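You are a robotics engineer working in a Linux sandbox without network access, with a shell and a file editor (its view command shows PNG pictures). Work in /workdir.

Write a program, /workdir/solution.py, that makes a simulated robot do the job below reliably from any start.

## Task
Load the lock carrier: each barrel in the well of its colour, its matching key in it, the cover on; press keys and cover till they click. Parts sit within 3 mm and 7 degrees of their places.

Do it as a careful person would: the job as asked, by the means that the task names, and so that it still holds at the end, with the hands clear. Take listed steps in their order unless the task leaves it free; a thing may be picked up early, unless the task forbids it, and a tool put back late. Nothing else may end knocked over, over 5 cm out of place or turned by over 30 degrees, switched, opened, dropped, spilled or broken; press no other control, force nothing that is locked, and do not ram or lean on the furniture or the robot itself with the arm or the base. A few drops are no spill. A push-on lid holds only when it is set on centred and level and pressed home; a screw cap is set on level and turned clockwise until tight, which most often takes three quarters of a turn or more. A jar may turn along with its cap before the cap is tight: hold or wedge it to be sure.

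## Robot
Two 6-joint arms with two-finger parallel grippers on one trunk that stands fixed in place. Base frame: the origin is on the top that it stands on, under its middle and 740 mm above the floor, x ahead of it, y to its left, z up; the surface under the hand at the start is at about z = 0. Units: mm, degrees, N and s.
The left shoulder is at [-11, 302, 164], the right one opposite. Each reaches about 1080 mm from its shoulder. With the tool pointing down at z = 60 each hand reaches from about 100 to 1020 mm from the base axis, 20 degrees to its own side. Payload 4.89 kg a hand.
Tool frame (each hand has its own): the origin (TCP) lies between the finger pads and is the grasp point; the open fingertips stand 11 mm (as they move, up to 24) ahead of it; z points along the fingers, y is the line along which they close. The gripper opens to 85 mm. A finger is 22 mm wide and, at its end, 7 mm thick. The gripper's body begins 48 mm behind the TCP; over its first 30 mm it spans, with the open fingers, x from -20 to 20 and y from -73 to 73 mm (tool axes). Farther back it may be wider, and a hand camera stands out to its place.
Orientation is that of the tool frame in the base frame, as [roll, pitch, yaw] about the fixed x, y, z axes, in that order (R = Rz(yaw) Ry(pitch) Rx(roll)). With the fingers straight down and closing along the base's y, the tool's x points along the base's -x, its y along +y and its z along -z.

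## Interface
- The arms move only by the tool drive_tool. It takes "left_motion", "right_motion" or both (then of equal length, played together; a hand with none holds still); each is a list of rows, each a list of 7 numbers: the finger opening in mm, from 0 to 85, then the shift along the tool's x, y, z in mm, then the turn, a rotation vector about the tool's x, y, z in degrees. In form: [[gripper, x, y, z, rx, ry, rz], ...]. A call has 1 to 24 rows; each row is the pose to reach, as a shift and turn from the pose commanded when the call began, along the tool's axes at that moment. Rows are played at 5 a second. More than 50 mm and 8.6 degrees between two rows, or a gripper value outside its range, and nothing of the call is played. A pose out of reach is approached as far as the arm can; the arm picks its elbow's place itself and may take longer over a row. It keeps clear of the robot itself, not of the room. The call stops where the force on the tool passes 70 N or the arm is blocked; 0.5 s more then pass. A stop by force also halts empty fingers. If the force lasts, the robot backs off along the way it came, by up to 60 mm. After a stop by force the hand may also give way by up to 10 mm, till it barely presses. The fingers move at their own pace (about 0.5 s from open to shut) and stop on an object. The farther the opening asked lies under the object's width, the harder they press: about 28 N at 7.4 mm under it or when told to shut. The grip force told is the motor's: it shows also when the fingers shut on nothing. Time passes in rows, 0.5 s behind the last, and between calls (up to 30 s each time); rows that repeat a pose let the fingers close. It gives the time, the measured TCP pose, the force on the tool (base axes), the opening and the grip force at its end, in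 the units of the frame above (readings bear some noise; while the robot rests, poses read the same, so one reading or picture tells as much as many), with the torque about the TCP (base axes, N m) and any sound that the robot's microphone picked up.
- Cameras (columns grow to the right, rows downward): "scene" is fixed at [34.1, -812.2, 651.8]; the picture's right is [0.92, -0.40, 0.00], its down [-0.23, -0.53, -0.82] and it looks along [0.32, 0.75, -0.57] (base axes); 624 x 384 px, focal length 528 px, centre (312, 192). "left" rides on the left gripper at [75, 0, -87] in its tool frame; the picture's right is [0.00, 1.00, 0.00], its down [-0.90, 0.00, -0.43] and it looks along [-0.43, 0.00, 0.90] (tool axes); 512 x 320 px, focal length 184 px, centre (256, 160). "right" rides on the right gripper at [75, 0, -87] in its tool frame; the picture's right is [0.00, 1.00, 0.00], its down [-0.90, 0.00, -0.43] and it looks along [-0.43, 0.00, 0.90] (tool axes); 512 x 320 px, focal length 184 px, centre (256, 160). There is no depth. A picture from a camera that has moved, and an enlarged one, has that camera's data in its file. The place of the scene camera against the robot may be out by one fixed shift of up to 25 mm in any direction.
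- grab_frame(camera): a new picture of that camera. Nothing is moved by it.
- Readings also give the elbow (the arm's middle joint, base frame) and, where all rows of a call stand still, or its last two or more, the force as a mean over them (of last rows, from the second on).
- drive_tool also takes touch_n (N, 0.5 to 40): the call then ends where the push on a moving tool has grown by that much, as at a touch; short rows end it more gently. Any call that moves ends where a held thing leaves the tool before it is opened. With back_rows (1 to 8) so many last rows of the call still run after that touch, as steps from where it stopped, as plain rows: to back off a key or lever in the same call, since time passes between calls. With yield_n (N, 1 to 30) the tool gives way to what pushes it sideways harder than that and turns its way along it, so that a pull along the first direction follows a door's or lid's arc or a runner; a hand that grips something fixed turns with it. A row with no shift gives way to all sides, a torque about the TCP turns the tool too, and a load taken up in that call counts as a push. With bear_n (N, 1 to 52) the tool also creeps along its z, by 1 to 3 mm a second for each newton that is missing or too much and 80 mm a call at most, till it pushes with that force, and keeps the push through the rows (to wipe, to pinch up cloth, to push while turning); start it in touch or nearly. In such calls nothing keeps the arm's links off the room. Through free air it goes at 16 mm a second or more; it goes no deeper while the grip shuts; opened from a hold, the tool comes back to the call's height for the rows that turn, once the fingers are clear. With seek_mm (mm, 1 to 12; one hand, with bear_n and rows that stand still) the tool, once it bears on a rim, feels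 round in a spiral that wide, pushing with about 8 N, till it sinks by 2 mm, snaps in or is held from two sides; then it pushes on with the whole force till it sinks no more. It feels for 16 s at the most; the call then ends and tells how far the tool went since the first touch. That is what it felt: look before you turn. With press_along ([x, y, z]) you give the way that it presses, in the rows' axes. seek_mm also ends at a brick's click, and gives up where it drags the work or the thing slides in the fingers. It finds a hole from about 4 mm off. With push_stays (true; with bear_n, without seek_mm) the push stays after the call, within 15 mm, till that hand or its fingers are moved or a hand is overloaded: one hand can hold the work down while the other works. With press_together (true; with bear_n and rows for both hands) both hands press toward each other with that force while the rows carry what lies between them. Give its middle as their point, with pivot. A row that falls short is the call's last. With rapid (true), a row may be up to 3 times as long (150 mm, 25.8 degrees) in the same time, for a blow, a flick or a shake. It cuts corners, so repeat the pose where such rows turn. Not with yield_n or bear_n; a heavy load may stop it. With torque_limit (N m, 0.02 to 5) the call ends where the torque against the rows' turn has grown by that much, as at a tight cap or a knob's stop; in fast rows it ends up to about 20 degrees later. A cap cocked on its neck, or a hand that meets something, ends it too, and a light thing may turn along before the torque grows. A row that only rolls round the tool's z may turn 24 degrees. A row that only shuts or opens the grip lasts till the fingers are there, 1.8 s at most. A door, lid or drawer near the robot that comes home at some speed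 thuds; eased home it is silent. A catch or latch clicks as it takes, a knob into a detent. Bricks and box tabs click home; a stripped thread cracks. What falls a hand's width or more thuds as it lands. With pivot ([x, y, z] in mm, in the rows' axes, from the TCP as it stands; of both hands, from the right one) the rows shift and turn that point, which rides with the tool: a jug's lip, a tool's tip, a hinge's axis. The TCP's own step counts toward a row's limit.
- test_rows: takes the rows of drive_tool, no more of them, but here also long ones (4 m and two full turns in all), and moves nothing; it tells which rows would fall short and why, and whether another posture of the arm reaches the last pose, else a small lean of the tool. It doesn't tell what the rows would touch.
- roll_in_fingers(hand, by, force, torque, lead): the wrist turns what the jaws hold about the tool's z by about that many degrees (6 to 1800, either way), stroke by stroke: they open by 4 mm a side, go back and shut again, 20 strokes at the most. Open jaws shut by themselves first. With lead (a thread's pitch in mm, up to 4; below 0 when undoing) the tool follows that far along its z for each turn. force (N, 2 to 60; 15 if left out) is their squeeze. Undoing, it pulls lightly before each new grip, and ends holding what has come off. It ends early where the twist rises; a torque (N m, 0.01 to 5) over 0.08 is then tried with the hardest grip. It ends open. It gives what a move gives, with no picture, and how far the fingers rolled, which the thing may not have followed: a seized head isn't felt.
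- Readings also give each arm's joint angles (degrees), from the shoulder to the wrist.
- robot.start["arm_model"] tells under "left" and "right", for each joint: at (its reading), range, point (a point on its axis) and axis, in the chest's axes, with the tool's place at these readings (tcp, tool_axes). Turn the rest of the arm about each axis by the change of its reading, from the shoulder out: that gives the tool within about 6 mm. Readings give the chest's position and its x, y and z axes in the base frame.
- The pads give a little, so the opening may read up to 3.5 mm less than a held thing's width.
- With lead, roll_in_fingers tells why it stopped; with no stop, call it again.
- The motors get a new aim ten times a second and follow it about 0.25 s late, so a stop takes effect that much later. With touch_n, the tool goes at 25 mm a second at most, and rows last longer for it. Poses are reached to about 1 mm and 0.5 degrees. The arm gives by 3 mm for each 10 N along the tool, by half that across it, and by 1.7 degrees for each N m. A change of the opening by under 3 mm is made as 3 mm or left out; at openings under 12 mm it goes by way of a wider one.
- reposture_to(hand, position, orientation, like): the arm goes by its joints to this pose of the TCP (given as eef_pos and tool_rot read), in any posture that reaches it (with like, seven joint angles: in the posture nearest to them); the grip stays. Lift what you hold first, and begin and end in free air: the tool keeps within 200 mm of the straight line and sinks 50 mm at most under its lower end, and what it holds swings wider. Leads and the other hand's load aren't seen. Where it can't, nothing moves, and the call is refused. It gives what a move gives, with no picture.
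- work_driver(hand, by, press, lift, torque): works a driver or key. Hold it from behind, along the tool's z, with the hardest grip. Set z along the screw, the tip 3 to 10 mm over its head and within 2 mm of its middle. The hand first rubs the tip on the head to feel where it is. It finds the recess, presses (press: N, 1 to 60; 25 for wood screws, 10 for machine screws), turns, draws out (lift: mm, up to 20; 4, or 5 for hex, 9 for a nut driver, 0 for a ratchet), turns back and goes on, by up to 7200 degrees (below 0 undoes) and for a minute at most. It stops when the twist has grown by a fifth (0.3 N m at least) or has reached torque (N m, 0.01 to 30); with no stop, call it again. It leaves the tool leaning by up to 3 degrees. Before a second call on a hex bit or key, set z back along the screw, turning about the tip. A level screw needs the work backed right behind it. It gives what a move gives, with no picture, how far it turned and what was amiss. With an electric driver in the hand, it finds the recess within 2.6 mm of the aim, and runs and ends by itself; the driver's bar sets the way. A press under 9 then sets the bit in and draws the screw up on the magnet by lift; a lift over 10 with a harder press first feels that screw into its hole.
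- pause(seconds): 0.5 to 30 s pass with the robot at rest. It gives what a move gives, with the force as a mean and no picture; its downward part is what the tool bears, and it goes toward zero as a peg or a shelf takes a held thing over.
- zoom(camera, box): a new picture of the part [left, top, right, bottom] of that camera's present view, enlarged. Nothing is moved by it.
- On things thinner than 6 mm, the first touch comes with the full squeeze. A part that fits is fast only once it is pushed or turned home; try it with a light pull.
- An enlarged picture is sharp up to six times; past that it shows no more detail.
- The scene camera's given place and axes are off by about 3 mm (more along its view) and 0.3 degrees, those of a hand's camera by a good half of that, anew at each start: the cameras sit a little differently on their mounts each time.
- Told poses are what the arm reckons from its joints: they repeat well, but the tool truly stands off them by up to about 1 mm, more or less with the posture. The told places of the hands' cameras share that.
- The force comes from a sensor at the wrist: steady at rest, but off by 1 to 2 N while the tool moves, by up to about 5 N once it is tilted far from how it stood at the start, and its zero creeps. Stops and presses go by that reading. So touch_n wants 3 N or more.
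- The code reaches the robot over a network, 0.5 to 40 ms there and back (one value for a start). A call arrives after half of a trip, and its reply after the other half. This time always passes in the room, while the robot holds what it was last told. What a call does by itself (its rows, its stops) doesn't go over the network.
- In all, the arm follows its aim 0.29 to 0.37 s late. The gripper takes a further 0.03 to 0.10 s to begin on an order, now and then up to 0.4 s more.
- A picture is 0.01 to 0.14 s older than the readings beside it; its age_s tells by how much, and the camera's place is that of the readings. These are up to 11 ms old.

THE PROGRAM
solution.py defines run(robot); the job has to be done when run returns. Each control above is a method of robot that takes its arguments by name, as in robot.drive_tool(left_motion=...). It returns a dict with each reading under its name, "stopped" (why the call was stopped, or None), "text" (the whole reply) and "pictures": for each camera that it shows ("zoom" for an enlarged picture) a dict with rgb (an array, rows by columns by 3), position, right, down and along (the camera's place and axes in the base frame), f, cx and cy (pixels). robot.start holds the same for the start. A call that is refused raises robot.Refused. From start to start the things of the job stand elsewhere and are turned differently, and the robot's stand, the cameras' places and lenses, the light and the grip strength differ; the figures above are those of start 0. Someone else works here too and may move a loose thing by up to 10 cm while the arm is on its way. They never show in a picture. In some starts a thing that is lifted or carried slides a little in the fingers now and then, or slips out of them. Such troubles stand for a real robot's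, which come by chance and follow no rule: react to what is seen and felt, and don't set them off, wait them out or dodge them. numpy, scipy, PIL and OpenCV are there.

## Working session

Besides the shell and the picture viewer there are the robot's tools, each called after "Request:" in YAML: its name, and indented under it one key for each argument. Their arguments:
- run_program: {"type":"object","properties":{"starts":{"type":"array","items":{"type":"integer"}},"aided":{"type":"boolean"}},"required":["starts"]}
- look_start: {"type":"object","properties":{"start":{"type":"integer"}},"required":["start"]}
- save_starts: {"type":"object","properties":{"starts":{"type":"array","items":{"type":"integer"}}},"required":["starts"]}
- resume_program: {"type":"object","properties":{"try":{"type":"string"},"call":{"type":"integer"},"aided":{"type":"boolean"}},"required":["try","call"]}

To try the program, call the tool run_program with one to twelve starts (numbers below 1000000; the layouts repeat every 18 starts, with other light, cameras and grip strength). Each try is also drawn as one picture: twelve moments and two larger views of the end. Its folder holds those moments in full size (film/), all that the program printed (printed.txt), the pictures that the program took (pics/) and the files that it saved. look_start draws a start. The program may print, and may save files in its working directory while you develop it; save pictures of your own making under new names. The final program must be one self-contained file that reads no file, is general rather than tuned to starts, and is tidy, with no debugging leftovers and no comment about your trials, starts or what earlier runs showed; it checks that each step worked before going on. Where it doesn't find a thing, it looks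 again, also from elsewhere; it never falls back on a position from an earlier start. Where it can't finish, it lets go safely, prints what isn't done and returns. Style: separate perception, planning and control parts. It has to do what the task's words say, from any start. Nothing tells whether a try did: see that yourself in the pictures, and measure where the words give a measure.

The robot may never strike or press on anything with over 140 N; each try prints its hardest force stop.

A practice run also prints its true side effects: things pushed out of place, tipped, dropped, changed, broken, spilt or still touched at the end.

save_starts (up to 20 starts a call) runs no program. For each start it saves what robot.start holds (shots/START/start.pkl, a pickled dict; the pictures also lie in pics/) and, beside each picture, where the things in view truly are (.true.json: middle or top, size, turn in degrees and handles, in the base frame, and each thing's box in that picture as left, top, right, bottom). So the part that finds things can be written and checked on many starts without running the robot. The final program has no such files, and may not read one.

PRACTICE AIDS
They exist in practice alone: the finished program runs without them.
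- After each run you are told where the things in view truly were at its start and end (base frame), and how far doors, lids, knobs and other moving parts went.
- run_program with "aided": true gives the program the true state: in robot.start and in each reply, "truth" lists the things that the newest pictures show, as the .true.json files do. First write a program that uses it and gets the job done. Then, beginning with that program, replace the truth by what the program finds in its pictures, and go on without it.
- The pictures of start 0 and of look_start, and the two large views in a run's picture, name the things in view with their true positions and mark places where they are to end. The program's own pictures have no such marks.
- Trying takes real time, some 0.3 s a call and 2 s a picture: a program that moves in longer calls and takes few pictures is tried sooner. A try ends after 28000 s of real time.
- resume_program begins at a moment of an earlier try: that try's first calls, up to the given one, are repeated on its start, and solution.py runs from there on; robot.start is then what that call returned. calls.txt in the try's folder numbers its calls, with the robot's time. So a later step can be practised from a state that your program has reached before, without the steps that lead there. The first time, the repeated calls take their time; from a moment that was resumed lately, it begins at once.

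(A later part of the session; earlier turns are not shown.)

```bash
cd /workdir && cat src/d_things.py
```

```text
# ======================================================================================
# Perception: the things and where they are
# ======================================================================================

# How a kind of thing can rest, a point in its coloured part, the area (mm2) that this part can show,
# how many mm of picture it takes to find the thing, and where and how widely to look at it in the fingers.
Kind = namedtuple("Kind", "name shape rests anchor patch search_span held_point held_span")
Fit = namedtuple("Fit", "merit pose")

BARRELS = Kind("barrel", BARREL, [BARREL.resting(turn) for turn in (
    np.eye(4), spin(X, 90) @ spin(Z, BARREL_ROLL), spin(X, 90) @ spin(Z, -BARREL_ROLL), spin(X, -90), spin(X, 90),
    spin(X, 180))], (0, 0, 35), (25, 1800), 110, (0, 0, 24), 70)
KEYS = Kind("key", KEY, [KEY.resting(spin(Y, 90))], (0, 0, 14), (25, 1800), 110, (0, 0, 5), 60)
COVERS = Kind("cover", COVER, [COVER.resting(turn) for turn in (np.eye(4), spin(X, 90))], (0, 0, 84), (250, 3500), 330, (0, 0, 84), 110)

KEY_IN_BOARD = shift(0, 0, KEY_SHOULDER)
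ANY_TURNS = np.array([frame(rotation=turn) for turn in Rotation.random(2000, random_state=0).as_matrix()])
FAIR_FIT, SURE_FIT, SEATED_FIT, FINE_FIT = 0.27, 0.45, 0.55, 0.65
# How high over its seat a thing can be and yet have entered it.
ENTERED = 11.0

# How far off a first guess is likely to be, along and about the axes of the base, the seat or the tool.
RESTING_SPREAD = (4, 4, 0.15, 0.2, 0.2, 8)
TUMBLED_SPREAD = (2, 2, 0.7, 6, 6, 6)
SEATED_SPREAD = (0.7, 0.7, 1.5, 0.5, 0.5, 2)
HELD_SPREAD = (0.3, 0.4, 0.4, 0.4, 0.5, 1.5)
SLID_SPREAD = (0.5, 0.4, 1, 0.5, 3, 3)


class Thing:
    """A part that goes into the carrier. Its pose is None while its place is not known."""

    def __init__(self, kind, colour):
        self.kind, self.shape, self.colour = kind, kind.shape, colour
        self.name = "cover" if kind is COVERS else f"{colour} {kind.name}"
        self.pose, self.merit = None, 0.0
        self.seated, self.clicked, self.pushes = False, False, 0

    def forget(self):
        self.pose, self.merit = None, 0.0

    def distance(self, point, pose):
        """How far the thing would be from a point if it were at a pose."""
        return np.linalg.norm(carry(pose, self.shape.skin) - point, axis=1).min()


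def in_socket(thing, pose):
    """Whether a pose is that of a key which stands in the keys' block."""
    return thing.kind is KEYS and lean(pose) < 3 and abs(pose[2, 3] - KEY_SHOULDER) < 1.5


def blocks_of(things):
    return [block.moved(pose) for shape, pose in things for block in shape.blocks]


def surface(solids, points, margin=0.0):
    """The height of the table, or of solids on it that are grown by a margin, under points."""
    heights, slack = np.zeros(points.shape[:-1]), 1.5 * abs(margin)
    for solid in solids:
        near = ((points[..., :2] > solid.low[:2] - slack) & (points[..., :2] < solid.high[:2] + slack)).all(-1)
        heights[near] = np.maximum(heights[near], solid.top(points[near], margin))
    return heights


class Scene:
    """What is known of the table."""

    def __init__(self):
        self.carrier = self.wells = self.board = self.leaflet = None
        self.sockets = {}
        self.things = [Thing(kind, colour) for kind in (BARRELS, KEYS) for colour in COLOURS] + [Thing(COVERS, "maroon")]

    def seats(self, thing):
        """The poses in which a thing is home."""
        if thing.kind is COVERS:
            seat = raised(self.carrier, PLATE_TOP)
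        else:
            above_barrel = (KEYWAY_Y, PLATE_TOP + BARREL_HEIGHT) if thing.kind is KEYS else (0, PLATE_TOP)
            seat = self.carrier @ shift(self.wells[thing.colour], *above_barrel)
        return np.array([seat] if thing.kind is BARRELS else [seat, seat @ spin(Z, 180)])

    def move_carrier(self, pose):
        for thing in self.things:
            if thing.seated:
                thing.pose = pose @ inverse(self.carrier) @ thing.pose
        self.carrier = pose

    def place(self, thing, fit):
        thing.merit, thing.pose = fit
        if in_socket(thing, fit.pose):
            self._note_socket(thing, raised(on_floor(fit.pose), KEY_SHOULDER))

    def _note_socket(self, key, socket):
        """Keep a key's socket. If that was surely elsewhere before, the whole block has been moved."""
        before = self.sockets.get(key.colour)
        if before is not None and key.merit > SURE_FIT:
            socket = min(socket, socket @ spin(Z, 180), key=lambda option: apart(option, before)[1])
            if 8 < apart(socket, before)[0] < 130:
                self.sockets = {colour: socket @ inverse(before) @ pose for colour, pose in self.sockets.items()}
                for other in self.things:
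                    if other is not key and other.pose is not None and in_socket(other, other.pose):
                        other.pose = socket @ inverse(before) @ other.pose
        if key.merit > SURE_FIT or before is None:
            self.sockets[key.colour] = socket

    def seat_near(self, thing, pose):
        """The seat that is nearest to a pose."""
        return min(self.seats(thing), key=lambda seat: apart(seat, pose)[1])

    def sits(self, thing, rise):
        """Whether a thing is in its seat, or no more than so much above it."""
        step = offset(self.seat_near(thing, thing.pose), thing.pose)
        return np.hypot(*step[:2]) < 3 and -3 < step[2] < rise and np.linalg.norm(step[3:]) < 7

    def supports(self):
        """The shapes and poses of what things can rest on, apart from the table."""
        supports = [(CARRIER, self.carrier), (BOARD, self.board)] + [(KEY_SOCKET, pose) for pose in self.sockets.values()]
        return [(shape, pose) for shape, pose in supports if pose is not None]

    def others(self, thing=None):
        """The shapes and poses of the other things."""
        others = [(other.shape, other.pose) for other in self.things if other is not thing] + [(LEAFLET, self.leaflet)]
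        return [(shape, pose) for shape, pose in others if pose is not None]

    def screens(self, thing, pose):
        """The shapes and poses of what can hide a thing at a pose."""
        socket = [(KEY_SOCKET, raised(on_floor(pose), KEY_SHOULDER))] if in_socket(thing, pose) else []
        return self.others(thing) + [(shape, raised(place, -2.0)) for shape, place in self.supports() + socket]

    def solids(self, thing=None):
        """Everything that is in the way, apart from one thing."""
        return blocks_of(self.supports() + self.others(thing))

    def ground(self, points, margin=0.0):
        """The height of the table or of the supports, grown by a margin, under points."""
        return surface(blocks_of(self.supports()), points, margin).round()

    def bears(self, shape, poses):
        """Which poses have their foot on the surface that is there, give or take some mm sideways."""
        points = carry(poses, shape.probes)
        feet = points[..., 2].min(1)
        unsure = (self.board is None) & (np.abs(feet - BOARD_TOP) < 1)
        return unsure | np.any([np.abs(self.ground(points, margin).max(1) - feet) < 2.5 for margin in (-14, -4, 4)], axis=0)

    def admits(self, thing, pose):
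        """Whether a thing can be at a pose without reaching into what it rests on or beside."""
        solids = blocks_of([support for support in self.supports() if support[0] is not KEY_SOCKET or not in_socket(thing, pose)])
        return all(solid.distance(carry(pose, thing.shape.probes)).min() > -2.5 for solid in solids)

    def explains(self, view, pixel, colour, enough):
        """Whether a pixel of a colour shows something that is known well enough."""
        known = [(thing.shape, thing.pose) for thing in self.things if thing.pose is not None
                 and (thing.seated or thing.merit >= enough if thing.colour == colour else not thing.seated)]
        return view.hidden(view.meet([pixel], 0.0), known + ([] if self.leaflet is None else [(LEAFLET, self.leaflet)]), 3.0)[0]

    def fixtures(self, colour):
        """The corners of what has a colour on the carrier: its labels, its lettering and the things that are home."""
        if colour not in self.wells:
            return []
        bodies = [at_height(*label) for label in well_labels(self.wells[colour])]
        bodies += [grid((-105, 105), [-24], (PLATE_TOP + 4, CARRIER_TOP - 4))] if colour == "white" else []
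        return [carry(self.carrier, corners) for corners in bodies] + [
            carry(thing.pose, solid.corners) for thing in self.things if thing.seated and thing.colour == colour
            for solid in thing.shape.solids if solid.paint == "own"]


def refit(view, thing, guess, spread, others=(), pivot=None, alone=True):
    """The fit of a thing near a guess. Its merit, from 0 to 1, goes by the thing's colour and by its edges.

    Where the thing is alone, more of its colour round about counts against the fit.
    """
    pose, support = measure(view, thing.shape, guess, spread, pivot, others=others)
    shown, right, around = own_areas(view, thing.shape, thing.colour, pose)
    return Fit(right / max(shown + alone * max(around - right, 0), 60.0) * (0.2 + 0.8 * support), pose)


def best_fit(view, thing, fits):
    """The fit that is good in itself and explains much of the picture."""
    if not fits:
        return Fit(0.0, None)
    scores = paint_score(view, thing.shape, thing.colour, np.array([fit.pose for fit in fits]))
    return fits[np.argmax([fit.merit * max(score, 1.0) for fit, score in zip(fits, scores)])]


def fit_resting(view, thing, pixels, scene):
    """The best fit of a thing that rests on level ground with its coloured part at one of the pixels."""
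    shape, kind = thing.shape, thing.kind
    rests = [raised(rest, height) for rest in kind.rests for height in (0, BOARD_TOP, PLATE_TOP, KEY_SHOULDER, CARRIER_TOP)]
    guesses = np.concatenate([guesses_at(view, pixel, kind.anchor, rests, 20) for pixel in pixels])
    guesses = [guesses[scene.bears(shape, guesses)]]
    guesses += [guesses_at(view, pixel, kind.anchor, [KEY_IN_BOARD], 20) for pixel in pixels if kind is KEYS]
    guesses = np.concatenate(guesses)
    spread = (6, 6, 0, 0, 0, 6) if kind is COVERS else (3, 3, 0, 0, 0, 9)
    poses = best_guesses(view, shape, thing.colour, guesses, 7, spread)[:2 if kind is COVERS else 4] if len(guesses) else []
    poses = [improve(view, shape, thing.colour, pose, (1, 1, 0, 0, 0, 3), count=None) for pose in poses]
    fits = [refit(view, thing, pose, RESTING_SPREAD, scene.screens(thing, pose)) for pose in [*poses, thing.pose] if pose is not None]
    return best_fit(view, thing, [fit for fit in fits if scene.admits(thing, fit.pose)])


def settle(view, thing, poses, solids):
    """Poses slid along their lines of sight till they touch what is under them."""
    poses, anchors = poses.copy(), carry(poses, [thing.kind.anchor])[:, 0]
    rays = unit(view.position - anchors)
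    for share in (1.0, 0.7, 0.5, 0.0):
        points = carry(poses, thing.shape.probes)
        sunk = (surface(solids, points, -1.0) - points[..., 2]).max(1, keepdims=True)
        poses[:, :3, 3] += sunk * (share * rays / np.maximum(rays[:, 2:], 0.3) if share else Z)
    return poses


def is_propped(shape, pose, solids):
    """Whether a pose is borne by the table and the solids widely enough not to topple."""
    points = carry(pose, shape.points)
    feet = points[np.min([points[:, 2], *(solid.distance(points) for solid in solids)], axis=0) < 3.0, :2].astype(np.float32)
    return (len(feet) > 2 and np.hypot(*np.ptp(feet, axis=0)) > 12
            and cv2.pointPolygonTest(cv2.convexHull(feet), carry(pose, shape.middle)[:2].tolist(), True) > -5)


def fit_tumbled(view, thing, pixels, scene):
    """The best fit of a thing that lies anyhow, as after a fall, with its coloured part at the first pixel."""
    shape, colour, solids = thing.shape, thing.colour, scene.solids(thing)
    guesses = ANY_TURNS.copy()
    guesses[:, :3, 3] = view.meet(pixels[0], 30.0) - carry(guesses, [thing.kind.anchor])[:, 0]
    poses = best_guesses(view, shape, colour, settle(view, thing, guesses, solids), 6, (2, 2, 0, 9, 9, 9))[:4]
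    poses = [improve(view, shape, colour, pose, (1, 1, 0, 4, 4, 4), count=1500) for pose in settle(view, thing, poses, solids)]
    fits = [refit(view, thing, pose, TUMBLED_SPREAD, scene.screens(thing, pose)) for pose in settle(view, thing, np.array(poses), solids)]
    return best_fit(view, thing, [fit for fit in fits if is_propped(shape, fit.pose, solids)])


def recognise(view, thing, pixels, scene):
    """The best fit of a thing whose coloured part is at one of the pixels. Level rests go first."""
    if not pixels:
        return Fit(0.0, None)
    resting = fit_resting(view, thing, pixels, scene)
    if resting.merit > FINE_FIT:
        return resting
    merit, pose = fit_tumbled(view, thing, pixels, scene)
    return Fit(merit - 0.1, pose) if merit - 0.1 > resting.merit else resting


def fit_seated(view, thing, scene):
    """The best fit of a thing in its seat, be it home or not."""
    seat = scene.seats(thing)[0]
    fits = [refit(view, thing, raised(seat, rise), SEATED_SPREAD, scene.screens(thing, seat), seat, False) for rise in (0, 4.5, 9)]
    return max(fits, key=lambda fit: fit.merit - 0.01 * abs(fit.pose[2, 3] - seat[2, 3]))


def fit_held(view, thing, held):
    """The fit of a thing between the fingers, and whether it has slid from where it was held.

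    It is taken to have slid down or swung between the pads only if that fits clearly better.
    """
    guess, pivot = view.tool @ held, view.tool @ shift(0, 0, 15)
    still = refit(view, thing, guess, HELD_SPREAD, pivot=pivot, alone=False)
    if still.merit > FINE_FIT:
        return still, False
    down = unit(-view.tool[2, :3] * (1, 0, 1))
    steps = np.array([np.r_[far * down, 0, swing, twist] for far, swing, twist
                      in grid(np.arange(0, 13, 1.5), range(-90, 91, 5), (-12, 0, 12))])
    guesses = np.array([pivot @ nudge(step) @ inverse(pivot) @ guess for step in steps])
    likely = np.exp(-((steps / (40, 1, 40, 1, 120, 80)) ** 2).sum(1))
    best = np.argsort(-paint_score(view, thing.shape, thing.colour, guesses, 700) * likely)[:6]
    fits = [refit(view, thing, guesses[k], SLID_SPREAD, pivot=pivot, alone=False) for k in best]
    slid = best_fit(view, thing, [Fit(merit - apart(pose, guess)[1] / 200, pose) for merit, pose in fits])
    return (slid, True) if slid.merit > max(1.15 * still.merit + 0.05, 0.4) else (still, False)


def is_gone(view, thing, scene):
    """Whether a view shows that a thing is not where it was."""
    anchor = carry(thing.pose, [thing.kind.anchor])
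    shown, _, around = own_areas(view, thing.shape, thing.colour, thing.pose)
    return (shown * view.scale(anchor[0]) ** 2 > 90 and around < 0.2 * shown
            and not view.hidden(anchor, scene.others(thing), 4.0)[0])


def label_likeness(view, carrier, sides, others=()):
    """How much the labels on some sides of each well (rows) look like each colour (columns)."""
    likeness = []
    for x in WELL_X:
        points = carry(carrier, grid(x + np.arange(-9, 10, 3), LABEL_Y * np.array(sides), [CARRIER_TOP]))
        rows, columns, seen = view.lookup(points)
        seen &= ~view.hidden(points, others, 2.0)
        likeness.append([view.paint(colour)[rows, columns][seen].sum() / max(seen.sum(), 4) for colour in COLOURS])
    return np.array(likeness)


def read_wells(view, carrier):
    """The x of each colour's well in the carrier's frame, or None."""
    likeness = label_likeness(view, carrier, (-1, 1))
    wells = likeness.argmax(0)
    return dict(zip(COLOURS, WELL_X[wells])) if len(set(wells)) == len(COLOURS) and likeness.max(0).min() > 0.3 else None


def is_out_of_step(view, carrier, wells, others):
    """Whether the labels on the camera's side tell that a pose of the carrier is off by whole wells, or end for end."""
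    if not wells:
        return False
    side = 1 if carry(inverse(carrier), view.position)[1] > LABEL_Y else -1
    likeness = label_likeness(view, carrier, [side], others)[:, np.argsort([wells[colour] for colour in COLOURS])]
    return max(np.trace(rows, k) for rows in (likeness, likeness[::-1]) for k in range(-4, 5)) > np.trace(likeness) + 0.4


def search_carrier(view, wells, others):
    """The carrier's pose in a view that shows most of it, or None. Its wells need not be known."""
    guesses = [guesses_at(view, pixel, (x, y, z), [np.eye(4)], 6)
               for colour in COLOURS[:5] for pixel in view.blobs(colour, CARRIER_TOP, 60, 700)[:4]
               for x in ([wells[colour]] if wells else WELL_X) for y, z in ((LABEL_Y, CARRIER_TOP), (-36, PLATE_TOP))]
    if not guesses:
        return None
    guesses = np.concatenate(guesses)
    ranked = guesses[np.argsort(-paint_score(view, CARRIER, None, guesses, 700))[:40]]
    best = [pose for pose in ranked if not is_out_of_step(view, pose, wells, others)][:4]
    trials = [improve(view, CARRIER, None, pose @ spin(Z, turn), (4, 4, 0, 0, 0, 3), count=2000)
              for pose in best for turn in ([0] if wells else [0, 180])]
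    if not trials:
        return None
    return follow_carrier(view, trials[paint_score(view, CARRIER, None, np.array(trials)).argmax()], wells, others)


def follow_carrier(view, guess, wells, others):
    """The carrier's exact pose if it is within a few mm of the guess, or None."""
    spread = (5, 5, 0.5, 0.1, 0.1, 3) if view.eye.calibrated else (5, 5, 3, 0.4, 0.4, 3)
    pose, support = measure(view, CARRIER, guess, spread, expected=on_floor(guess), reaches=(2.5, 1.2, 0.6), others=others)
    return on_floor(pose) if support > 0.55 and not is_out_of_step(view, pose, wells, others) else None


def search_board(view, carrier):
    """The pose of the barrels' board in a wide view, or None."""
    places = grid(np.arange(160, 500, 25), np.arange(-400, 401, 25), [0])
    guesses = spread_out(places[np.linalg.norm(places - carrier[:3, 3], axis=1) > 130], range(0, 180, 15))
    pose = best_guesses(view, BOARD, None, guesses, 2, (10, 10, 0, 0, 0, 6))[0]
    pose = measure(view, BOARD, pose, (9, 9, 1, 0.2, 0.2, 4), reaches=(6, 3))[0]
    area, share = paint_share(view, BOARD, "dark", pose)
    return on_floor(pose) if area > 20000 and share > 0.6 else None


def leaflet_shows(view, pose):
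    """Whether the leaflet's foot is seen at a pose; None where too little of that is in view."""
    (area, printed), (_, bare) = (paint_share(view, LEAFLET_FOOT, paint, pose) for paint in ("print", "table"))
    return None if area < 4000 else printed > 0.72 and bare > 0.6


def search_leaflet(view):
    """The leaflet's pose in a wide view, or None."""
    guesses = spread_out(grid(np.arange(340, 620, 14), np.arange(-360, 300, 40), [0]), range(-42, 43, 7))
    pose = best_guesses(view, LEAFLET_FOOT, None, guesses, 3, (6, 25, 0, 0, 0, 3), count=900)[0]
    slid = np.array([pose @ shift(0, y, 0) for y in range(-240, 241, 8)])
    pose = improve(view, LEAFLET_FOOT, None, slid[paint_score(view, LEAFLET_FOOT, None, slid).argmax()],
                   (2, 6, 0, 0, 0, 1), count=None)
    return on_floor(pose) if leaflet_shows(view, pose) else None
```

```bash
cd /workdir && cat src/e_arm.py src/f_plan.py
```

```text
# ======================================================================================
# Planning: the arms
# ======================================================================================

UPPER_ARM, FOREARM, WRIST_LINK, WRIST_OFFSET, TOOL_LENGTH = 425.0, 392.2, 100.0, 134.0, 242.0
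SHOULDER_SWING = 210.0
HAND_RODS = [((0, 0, -200), (0, 0, -110), 40), ((0, -40, -60), (0, 40, -60), 35),
             ((0, -25, 5), (0, 25, 5), 22), ((50, 0, -115), (81, 0, -99), 20)]
TRUNK = [(np.array([0, 0, 0.0]), np.array([0, 0, 110.0]), 34), (np.array([-15, 0, 120.0]), np.array([-190, 0, 760.0]), 14)]
BENCH, BENCH_GAP = box((690, 1500), (-1500, 1500), (0, 600)), 130.0
# How far an arm keeps from the rest of the robot, by choice and at the least, and how far its load does.
AMPLE_LEEWAY, LEAST_LEEWAY, LOAD_LEEWAY = 32.0, 15.0, 22.0
CRUISING_HEIGHTS = (92, 125, 170, 230, 290)
FIRST_RISES = (30, 16)
SIDESTEPS = [(0, 0, 0), (50, 0, 0), (35, -35, 0), (35, 35, 0), (0, -50, 0), (0, 50, 0), (90, 0, 0)]
OUTWARD = np.array([0, 0.6, -1.0, -0.4, 0, 0])
DOWN = spin(Y, 180)


class Linkage:
    """The kinematics of an arm with its elbow up. All methods take and give stacks.

    The six angles (radians) are the heading of the arm, the shoulder, the elbow, the wrist's bend
    in the arm's plane, its bend out of that plane and its roll.
    """

    def __init__(self, model, chest):
        self.base = np.add(model["point"][0], chest)
        self.inward = -np.sign(self.base[1])
        heading_range, shoulder, _, elbow, bend, _, roll = model["range"]
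        limits = np.array([heading_range, shoulder, elbow, bend, (-72, 72), roll]) + (3, -3)
        self.low, self.high = np.radians(limits).T

    @staticmethod
    def _plane(angle):
        ahead = np.stack([np.cos(angle), np.sin(angle), np.zeros_like(angle)], -1)
        return ahead, np.cross(Z, ahead)

    def angles(self, tools):
        """The angles that reach tool poses, and whether they are within the joints' ranges."""
        forward = tools[:, :3, 2]
        wrist = tools[:, :3, 3] - TOOL_LENGTH * forward - self.base
        aside = self.inward * WRIST_OFFSET / np.maximum(np.hypot(wrist[:, 0], wrist[:, 1]), WRIST_OFFSET)
        turn = np.arctan2(wrist[:, 1], wrist[:, 0]) - np.arcsin(aside)
        ahead, across = self._plane(turn)
        link = unit(np.cross(forward, across))
        out, up = dot(wrist - WRIST_LINK * link, ahead), (wrist - WRIST_LINK * link)[:, 2]
        cosine = (out ** 2 + up ** 2 - UPPER_ARM ** 2 - FOREARM ** 2) / (2 * UPPER_ARM * FOREARM)
        elbow = np.arccos(np.clip(cosine, -1, 1))
        shoulder = np.arctan2(out, up) - np.arctan2(FOREARM * np.sin(elbow), UPPER_ARM + FOREARM * np.cos(elbow))
        bend = shoulder + elbow + np.arctan2(link[:, 2], dot(link, ahead))
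        roll = np.arctan2(dot(np.cross(-link, tools[:, :3, 0]), forward), dot(-link, tools[:, :3, 0]))
        angles = np.stack([turn, shoulder, elbow, bend, np.arcsin(np.clip(dot(forward, across), -1, 1)), roll], -1)
        within = ((angles > self.low) & (angles < self.high)).all(-1)
        return angles, within & (cosine < 0.96) & (np.abs(aside) < 0.9)

    def _chain(self, angles):
        turn, shoulder, elbow, bend, swing, roll = angles.T[..., None]
        ahead, across = self._plane(turn[:, 0])
        at_elbow = self.base + UPPER_ARM * (np.sin(shoulder) * ahead + np.cos(shoulder) * Z)
        at_wrist = at_elbow + FOREARM * (np.sin(shoulder + elbow) * ahead + np.cos(shoulder + elbow) * Z)
        link = np.cos(bend - shoulder - elbow) * ahead + np.sin(bend - shoulder - elbow) * Z
        forward = np.cos(swing) * np.cross(across, link) + np.sin(swing) * across
        sideways = -np.cos(roll) * link - np.sin(roll) * np.cross(forward, link)
        return at_elbow, at_wrist, self.inward * WRIST_OFFSET * across, link, forward, sideways

    def tools(self, angles):
        _, at_wrist, aside, link, forward, sideways = self._chain(angles)
        tools = np.tile(np.eye(4), (len(angles), 1, 1))
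        tools[:, :3, 0], tools[:, :3, 1], tools[:, :3, 2] = sideways, np.cross(forward, sideways), forward
        tools[:, :3, 3] = at_wrist + aside + WRIST_LINK * link + TOOL_LENGTH * forward
        return tools

    def resting(self):
        """The tool pose, high up, at which the arm is least in the way of the other."""
        return self.tools(np.radians([[35 * self.inward, -12, 40, 58, 0, 0]]))[0]

    def rods(self, angles):
        """Rods (from, to, radius) for the foot, the shoulder, the upper arm, the forearm, the wrist and the hand."""
        at_elbow, at_wrist, aside, link, forward, _ = self._chain(angles)
        base, centre = np.broadcast_to(self.base, aside.shape), at_wrist + aside + WRIST_LINK * link
        tools = self.tools(angles)
        return [(base * (1, 1, 0), base, 70), (base, base + 1.1 * aside, 66), (base + aside, at_elbow + aside, 54),
                (at_elbow, at_wrist, 44), (at_wrist, at_wrist + aside, 46), (at_wrist + aside - 25 * link, centre, 44),
                (centre - 25 * forward, centre + 60 * forward, 44),
                *[(*carry(tools, ends).transpose(1, 0, 2), radius) for *ends, radius in HAND_RODS]]


def rod_gap(points, rod):
    """The least distance from each stack of points to a rod."""
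    start, end, radius = rod
    along, relative = (end - start)[..., None, :], points - start[..., None, :]
    share = np.clip(dot(relative, along) / dot(along, along), 0, 1)
    return np.linalg.norm(relative - share[..., None] * along, axis=-1).min(-1) - radius


@functools.lru_cache(None)
def hand_skin(opening):
    fingers = finger_solids(opening)
    return np.r_[skin(fingers[:4], 5.0), skin(fingers[4:] + HAND_BODY, 13.0)]


class Room:
    """The space that an arm has: between the things, the trunk and the other arm."""

    def __init__(self, linkage, solids, other_arm):
        self.linkage, self.solids, self.rods = linkage, solids + [BENCH], TRUNK + other_arm

    def _gaps(self, points, solids, far):
        low, high = points.min(1), points.max(1)
        gaps = np.full((len(points), len(solids)), far)
        for k, solid in enumerate(solids):
            near = ((low < solid.high + far) & (high > solid.low - far)).all(1)
            if near.any():
                gaps[near, k] = np.minimum(solid.distance(points[near]).min(1), far)
        return gaps

    def gaps(self, poses, points, far=20.0):
        """For each pose: how near the points that ride on it come to each solid, up to so far."""
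        return self._gaps(carry(poses, points), self.solids, far)

    def leeway(self, tools):
        """How far the arm stays from the rest of the robot, and from things that it nears, at tool poses; -inf out of reach."""
        angles, within = self.linkage.angles(tools)
        rods, gaps = self.linkage.rods(angles[within]), []
        for k, (start, end, radius) in enumerate(rods[2:], 2):
            points = start[:, None] + np.linspace(0, 1, 12 if k < 4 else 4)[:, None] * (end - start)[:, None]
            gaps += [rod_gap(points, rod) - radius for rod in self.rods + (rods[:3] if k > 3 else [])]
            if 2 < k < 7:
                nearest = np.minimum(self._gaps(points, self.solids, radius + 21.0).min(1), points[..., 2].min(1))
                gaps.append(np.where(nearest > radius + 20, np.inf, nearest - radius - 20 + LEAST_LEEWAY))
        leeway = np.full(len(tools), -np.inf)
        leeway[within] = np.min(gaps, axis=0)
        return leeway

    def spares_robot(self, tools, load):
        """Whether a load's points keep off the robot along tool poses, or at least come no nearer than at the first."""
        if load is None:
            return True
        rods = self.linkage.rods(self.linkage.angles(tools)[0])
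        gaps = np.min([rod_gap(carry(tools, load), rod) for rod in self.rods + rods[:4]], axis=0)
        return gaps.min() > min(LOAD_LEEWAY, gaps[0] - 2)

    def passes(self, tools, points, margin):
        """Which tool poses keep the points off the solids and the table."""
        return (self.gaps(tools, points).min(1) > margin) & (carry(tools, points)[..., 2].min(1) > margin)

    def lift(self, start, opening, load):
        """Tool poses that lift a load clear, step aside if the robot is over it, and go on to cruising height; or None."""
        for rise, step in itertools.product(FIRST_RISES, SIDESTEPS):
            clear = raised(start, rise)
            aside = frame(step) @ clear
            top = hoisted(aside, swept(load), CRUISING_HEIGHTS[0])
            way = np.array([start, clear, *between(clear, aside, 15, 9), *between(aside, top, 30, 9)])
            if self.spares_robot(way, load) and (not any(step) or (
                    self.leeway(way).min() > LEAST_LEEWAY and self.passes(way[2:], np.r_[hand_skin(round(opening)), load], 4.0).all())):
                return [clear, aside, top]
        return None

    def routes(self, start, goal, opening, load=None):
        """Lists of tool poses that lead up from start, across and down to goal; the roomy and low ones first."""
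        points = hand_skin(round(opening)) if load is None else np.r_[hand_skin(round(opening)), swept(load)]
        tight = []
        for height in CRUISING_HEIGHTS:
            hoists = np.array([hoisted(pose, points, height) for pose in (start, goal)])
            ends, reached = self.linkage.angles(hoists)
            lowest, leeway_at_start = self.gaps(hoists, points).min(), self.leeway(hoists)[0]
            rise, fall = [start, *between(start, hoists[0], 30, 9)], between(hoists[1], goal, 30, 9)
            if not reached[1] or lowest < 1.5 or not self.spares_robot(np.array(rise + fall), load):
                continue
            for bulge in (0.0, 0.3, 0.6):
                share = np.linspace(0, 1, int(np.abs(ends[1] - ends[0]).max() / 0.04) + 3)[1:, None]
                across = self.linkage.tools(ends[0] + share * (ends[1] - ends[0]) + bulge * np.sin(np.pi * share) * OUTWARD)
                leeway = self.leeway(across[1:]).min()
                if (leeway > min(LEAST_LEEWAY, leeway_at_start - 2) and self.passes(across, points, min(15.0, lowest - 1)).all()
                        and self.spares_robot(np.array([start, *across]), load)):
                    if leeway > AMPLE_LEEWAY:
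                        yield [hoists[0], *across, goal]
                    else:
                        tight.append([hoists[0], *across, goal])
        yield from tight


def hoisted(tool, points, height):
    """The tool raised, if need be, till none of its points is below a height."""
    return raised(tool, max(0.0, height - carry(tool, points)[:, 2].min()))


def load_points(shape, held):
    """Points of a held thing in the tool frame."""
    return carry(held, shape.skin[::3])


def swept(load):
    """Points of the space that a load takes even if it swings between the pads."""
    return np.concatenate([carry(spin(Y, angle), load) for angle in (-45, 0, 45)])


# ======================================================================================
# Planning: grasps
# ======================================================================================

# A way to hold a thing, in its own frame: the line along which the fingers close, a line across that, the middle
# between the pads, the width, points of the two faces, the lowest z for the fingertips, and a cost.
Pinch = namedtuple("Pinch", "axis across middle width faces lowest cost")
# Tool poses in the frame of a thing that hold it by one pinch, the opening to come with, and their costs.
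Grasps = namedtuple("Grasps", "width opening tools costs")
# How much wider than the thing the fingers open, how far the hand keeps from others, and how it may dodge them.
Care = namedtuple("Care", "play margin dodges")

ROOMY = Care(14.0, 3.0, [(0, 0, 0)])
CRAMPED = Care(6.0, 0.7, grid((0, -7, 7), [0], (0, -4)))
NEIGHBOURHOOD = 110.0
REACH_PAST, FLOOR_GAP, LEAVING_PLAY, LOOK_BACK = 7.0, 1.2, 7.0, 75.0


def barrel_pinch(angle, height, lowest, cost):
    axis = carry(spin(Z, angle), X)
    ends = [max(KEYWAY_Y * Y + 8.5 * outward, -11.5 * Y + 5 * outward, key=outward.dot) for outward in (axis, -axis)]
    faces = [end + np.outer(np.arange(BARREL_HEIGHT), Z) for end in ends]
    return Pinch(axis, Z, np.mean(ends, axis=0) + height * Z, axis @ (ends[0] - ends[1]), faces, lowest, cost)


def flat_pinch(axis, across, middle, size, lowest, cost):
    """The size is that between the faces, then that of a face at right angles to and along the line across."""
    width, breadth, height = size
    face = grid(np.linspace(-breadth, breadth, 9) / 2, np.linspace(-height, height, 13) / 2) @ (np.cross(across, axis), across)
    return Pinch(axis, across, np.array(middle, float), width, [middle + face + side * axis * width / 2 for side in (1, -1)],
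                 lowest, cost)


def wall_pinch(x, side):
    """Across a long wall of the cover, from its rim to its top."""
    faces = [grid(x + np.arange(-12, 13, 3), [27.5 * side], [z]) for z in (0, COVER_TOP)]
    return Pinch(Z, Y, np.array([x, 19 * side, COVER_TOP / 2]), COVER_TOP, faces, -np.inf, 12 + abs(x) / 5)


PINCHES = {
    "barrel": [barrel_pinch(0, 32, 24.5, 0), barrel_pinch(90, 32, 24.5, 3), barrel_pinch(0, 24, 6, 2),
               barrel_pinch(BARREL_ROLL, 24, 6, 3), barrel_pinch(-BARREL_ROLL, 24, 6, 3),
               flat_pinch(Z, Y, (0, 3, BARREL_HEIGHT / 2), (BARREL_HEIGHT, 10, 26), -np.inf, 6)],
    "key": [flat_pinch(Y, Z, (0, 0, 13), (22, 3, 18), 4, 0), flat_pinch(X, Z, (0, 0, 13), (7, 18, 18), 5, 6),
            flat_pinch(Z, X, (0, 0, (KEY_HEAD - KEY_BLADE) / 2), (KEY_HEAD + KEY_BLADE, 4, 2.5), -np.inf, 6)],
    "cover": [flat_pinch(Y, Z, (0, 0, 84), (14, 20, 12), COVER_TOP + 1.5, 0),
              flat_pinch(X, Z, (0, 0, 84), (70, 8, 12), COVER_TOP + 1.5, 3),
              *(wall_pinch(x, side) for x, side in grid((0, -40, 40, -80, 80), (-1, 1)))]}
# The ways in which a thing stands firm on the table. From the first it goes home most easily.
FIRM_RESTS = {"barrel": BARRELS.rests[:3], "key": [KEY.resting(spin(Y, angle)) for angle in (90, -90)],
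              "cover": [COVER.resting(spin(X, angle)) for angle in (0, 90, -90)]}
# How far the tool may lean against a thing's own axis to put it home.
HOMING_LEAN = {"barrel": 37, "key": 67, "cover": 20}


def opening_for(width, play):
    return min(85, round(width + play))


def backed(tools, distance):
    return tools @ shift(0, 0, -distance)


def hold(tool, pinch):
    """The length (mm) over which the pads touch, on the side where it is shorter."""
    lengths = []
    for face in pinch.faces:
        across, _, along = carry(inverse(tool), face).T
        touched = (np.abs(across) < 10.5) & (np.abs(along - fingertip(pinch.width) + 19) < 18.5)
        lengths.append(np.hypot(np.ptp(across[touched]), np.ptp(along[touched])) if touched.any() else 0.0)
    return min(lengths)


def grasps_of(thing, pose, pinch, care):
    """The grasps from above that a pinch gives on a thing at a pose."""
    tip, foot = fingertip(pinch.width), carry(pose, thing.shape.corners)[:, 2].min()
    tips = grid((-11, 11), (-pinch.width / 2 - 7.5, pinch.width / 2 + 7.5), [tip])
    opening, tools, costs = opening_for(pinch.width, care.play), [], []
    for axis, tilt, dodge in itertools.product((pinch.axis, -pinch.axis), range(-180, 180, 15), care.dodges):
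        tool = frame(pinch.middle, np.c_[np.cross(pinch.across, axis), axis, -pinch.across]) @ spin(Y, tilt)
        if lean(pose @ tool) < 100:
            continue
        tool = hoisted(tool @ frame(dodge) @ shift(0, 0, REACH_PAST - tip), tips, pinch.lowest)
        tool = inverse(pose) @ hoisted(pose @ tool, tips, foot + FLOOR_GAP)
        length = hold(tool, pinch)
        if length > 2.5 and min(solid.distance(carry(tool, hand_skin(opening))).min() for solid in thing.shape.blocks) > 0.5:
            tools.append(tool)
            costs.append(pinch.cost + 20 / length + np.linalg.norm(dodge) / 5)
    return Grasps(pinch.width, opening, np.reshape(tools, (-1, 4, 4)), np.array(costs))


def sight_costs(hand, tools):
    """What it costs that the camera looks at the TCP from a low angle."""
    upward = unit(tools[:, :3, :3] @ hand.eye.mount[:3, 3])[:, 2]
    return np.maximum(np.degrees(np.arccos(upward)) - 55, 0) / 6


def stance_costs(room, tools, width, opening, margin):
    """What it costs to take or leave a thing at tool poses; infinite where the arm can't."""
    costs = ((180 - lean(tools)) / 30) ** 2
    for poses in (tools, backed(tools, LOOK_BACK), raised(tools, 90)):
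        live = np.flatnonzero(np.isfinite(costs))
        leeway = room.leeway(poses[live])
        costs[live] += np.where(leeway > LEAST_LEEWAY, np.maximum(AMPLE_LEEWAY - leeway, 0) / 12, np.inf)
    stances = [(backed(tools, back), opening) for back in (0, 15, 40, LOOK_BACK)]
    for poses, gap in stances + [(raised(tools, up), round(width)) for up in (0, 20, 50)]:
        live = np.flatnonzero(np.isfinite(costs))
        gaps = room.gaps(raised(poses[live], margin), hand_skin(gap))
        free = (gaps.min(1) > margin) & (carry(poses[live], hand_skin(gap))[..., 2].min(1) > 0)
        costs[live] += np.where(free, (np.maximum(12 - gaps, 0) ** 2).sum(1) / 90, np.inf)
    return costs


# ======================================================================================
# Planning: moves
# ======================================================================================

# A hand comes with an opening, takes a thing of some width by a grasp (the tool in the thing's frame)
# and brings it to a goal: home, or a spot on the table.
Move = namedtuple("Move", "cost hand width opening grasp goal home")


def travel_costs(linkage, first, second):
    return 0.4 * np.abs(linkage.angles(first)[0] - linkage.angles(second)[0]).max(1)


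def alike(tools, tool):
    """Which tool poses are much the same as one."""
    gaps = np.abs(tools - tool)
    return (gaps[:, :3, :3].max((1, 2)) < 0.16) & (gaps.max((1, 2)) < 15)


def failure_costs(hand, tools):
    """A pose is shunned after one failure and ruled out after two."""
    count = sum(alike(tools, failed) for failed in hand.failures)
    return np.where(count > 1, np.inf, 6.0 * count)


class Planner:
    """Chooses the hand, the grasp and the goal for the next move of a thing."""

    def __init__(self, scene, hands):
        self.scene, self.hands = scene, hands

    def room(self, hand, thing=None, as_it_is=False):
        """The space of a hand, without the thing that it handles. The other hand is at rest, or where it is."""
        other, = (other for other in self.hands if other is not hand)
        angles = other.linkage.angles((other.tool if as_it_is else other.rest)[None])[0]
        return Room(hand.linkage, self.scene.solids(thing), other.linkage.rods(angles))

    def viewpoints(self, hand, point, distance, slant, facing):
        """Tool poses whose camera sees a point from a distance, those nearest to a heading first.

        The slant is the angle between the line of sight and the tool's z axis.
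        """
        room, camera = self.room(hand), hand.eye.mount[:3, 3] + distance * carry(spin(Y, -slant), Z)
        turns = sorted(itertools.product(range(-60, 61, 15), (10, 25, -5)), key=lambda turn: abs(turn[0]) + 2 * abs(turn[1] - 11))
        tools = np.array([frame(point) @ spin(Z, facing + yaw) @ DOWN @ spin(Y, pitch) @ frame(-camera) for yaw, pitch in turns])
        tools = tools[room.leeway(tools) > AMPLE_LEEWAY]
        return tools[room.passes(tools, hand_skin(85), 18.0)]

    def picks(self, thing, pose, care):
        """For each hand and pinch: the grasps that the hand can take on a thing at a pose."""
        options = [grasps_of(thing, pose, pinch, care) for pinch in PINCHES[thing.kind.name]]
        picks = []
        for hand in self.hands:
            room = self.room(hand, thing)
            for width, opening, grasps, costs in options:
                tools = pose @ grasps
                costs = costs + stance_costs(room, tools, width, opening, care.margin) + sight_costs(hand, tools)
                costs += travel_costs(hand.linkage, tools, hand.tool[None]) + failure_costs(hand, tools)
                costs += 2.0 * (not hand.working) - 1.5 * alike(backed(tools, LOOK_BACK), hand.tool)
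                picks.append((hand, room, Grasps(width, opening, grasps[np.isfinite(costs)], costs[np.isfinite(costs)])))
        return picks

    def moves(self, thing, pose, picks, goals, home, margin):
        """The moves of a thing from a pose to any of the goals, by the best few grasps of each pick; the cheapest first."""
        moves = []
        for hand, room, (width, opening, grasps, costs) in picks:
            useful = 0
            for cost, grasp in sorted(zip(costs, grasps), key=lambda pair: pair[0]):
                if useful == 5 or (home and lean(grasp) < 180 - HOMING_LEAN[thing.kind.name]):
                    continue
                tools = goals @ grasp
                totals = cost + stance_costs(room, tools, width, opening_for(width, LEAVING_PLAY), margin)
                totals += travel_costs(hand.linkage, tools, (pose @ grasp)[None]) + failure_costs(hand, tools)
                totals += sight_costs(hand, tools) if home else np.linalg.norm(goals[:, :2, 3] - pose[:2, 3], axis=1) / 150
                moves += [Move(total, hand, width, opening, grasp, goal, home) for total, goal in zip(totals, goals) if total < np.inf]
                useful += np.isfinite(totals).any()
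        return sorted(moves, key=lambda move: move.cost)

    def spots(self, thing, rest, count=90):
        """Poses of a thing on open, level ground, spread over the middle of the table and not under a shoulder."""
        shape, scene = thing.shape, self.scene
        poses = spread_out(grid(np.arange(210, 451, 30), np.arange(-390, 391, 30), [0]), range(0, 360, 30)) @ rest
        points = carry(poses, shape.skin[::5])
        heights = scene.ground(points, 12).max(1)
        core = 0.7 * points + 0.3 * points.mean(1, keepdims=True)
        poses[:, 2, 3] += heights
        from_arms = np.min([np.linalg.norm((points - hand.linkage.base)[..., :2], axis=2).min(1) for hand in self.hands], axis=0)
        poses = poses[(heights <= BOARD_TOP) & (scene.ground(core, -8).min(1) == heights) & (from_arms > SHOULDER_SWING)]
        tall = Room(None, [solid for solid in scene.solids(thing) if solid.high[2] > BOARD_TOP + 2], [])
        poses = poses[tall.gaps(poses, shape.skin[::5], 40.0).min(1) > 30]
        order = np.linalg.norm(poses[:, :2, 3] - (320, 0), axis=1) + np.random.default_rng(2).uniform(0, 400, len(poses))
        return poses[np.argsort(order)[:count]]

    def set_downs(self, thing, pose, picks):
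        """For each way to set a thing down, firmly or else as it is: the best move to each open spot."""
        first, *others = FIRM_RESTS[thing.kind.name]
        rests = [first, *sorted(others, key=lambda rest: -rest[2, :3] @ pose[2, :3])]
        if max(rest[2, :3] @ pose[2, :3] for rest in rests) < 0.99:
            rests.append(thing.shape.resting(frame(rotation=pose[:3, :3])))
        for rest in rests:
            best = {}
            for move in self.moves(thing, pose, picks, self.spots(thing, rest), False, 4.0):
                best.setdefault(move.goal.tobytes(), move)
            yield list(best.values())

    def lifting(self, thing, pose, move):
        """The tool poses by which a move lifts a thing from a pose, or None."""
        load = load_points(thing.shape, inverse(move.grasp))
        return self.room(move.hand, thing).lift(pose @ move.grasp, move.width, load)

    def carrying(self, thing, pose, move):
        """The routes by which a move can take a thing, once lifted from a pose, to its goal."""
        lift, load = self.lifting(thing, pose, move), load_points(thing.shape, inverse(move.grasp))
        return self.room(move.hand, thing).routes(lift[-1], move.goal @ move.grasp, move.width, load) if lift else ()

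    def homing(self, thing, pose, picks):
        """The best move that takes a thing from a pose straight home, or None."""
        moves = self.moves(thing, pose, picks, self.scene.seats(thing), True, 1.0)
        return next((move for move in moves[:12] if any(self.carrying(thing, pose, move))), None)

    def goes_home(self, thing, pose, with_stop):
        """Whether a thing can be brought home from a pose, straight or by way of being stood upright."""
        picks = self.picks(thing, pose, ROOMY)
        return self.homing(thing, pose, picks) is not None or with_stop and any(
            any(self.carrying(thing, pose, move)) and self.goes_home(thing, move.goal, False)
            for move in next(self.set_downs(thing, pose, picks))[:3])

    def search(self, thing, care):
        """The first move on the way home that has the fewest stops on the table, two at the most; or None."""
        picks = self.picks(thing, thing.pose, care)
        move = self.homing(thing, thing.pose, picks)
        if move is not None:
            return move
        for with_stop, options in zip((False, True), itertools.tee(self.set_downs(thing, thing.pose, picks))):
            for move in (move for moves in options for move in moves[:3] + moves[3::6]):
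                if any(self.carrying(thing, thing.pose, move)) and self.goes_home(thing, move.goal, with_stop):
                    return move
        return None

    def plan(self, thing):
        """The next move of a thing: home if that can be, else to a spot where it can be taken anew; or None."""
        return self.search(thing, ROOMY) or self.search(thing, CRAMPED) or self.clearing(thing, thing.pose[:3, 3])

    def clearing(self, thing, point):
        """A move that sets a thing down well away from a point, or None."""
        for care in (ROOMY, CRAMPED):
            for move in itertools.chain.from_iterable(self.set_downs(thing, thing.pose, self.picks(thing, thing.pose, care))):
                if thing.distance(point, move.goal) > NEIGHBOURHOOD and any(self.carrying(thing, thing.pose, move)):
                    return move
        return None

    def _holding(self, hand, move):
        """The load of a hand, its pose, and the one grasp that the hand has on it."""
        grasps = Grasps(move.width, move.opening, inverse(hand.held)[None], [0.0])
        return hand.load, hand.tool @ hand.held, [(hand, self.room(hand, hand.load), grasps)]

    def aside(self, hand, move):
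        """A move that sets the load of a hand down on an open spot, or None."""
        return next((moves[0] for moves in self.set_downs(*self._holding(hand, move)) if moves), None)

    def onward(self, hand, move):
        """A move kept up for the load as it lies in the fingers now, else one that sets it aside; or None."""
        goals = self.scene.seats(hand.load) if move.home else move.goal[None]
        moves = self.moves(*self._holding(hand, move), goals, move.home, 0.0)
        return moves[0] if moves else self.aside(hand, move)
```

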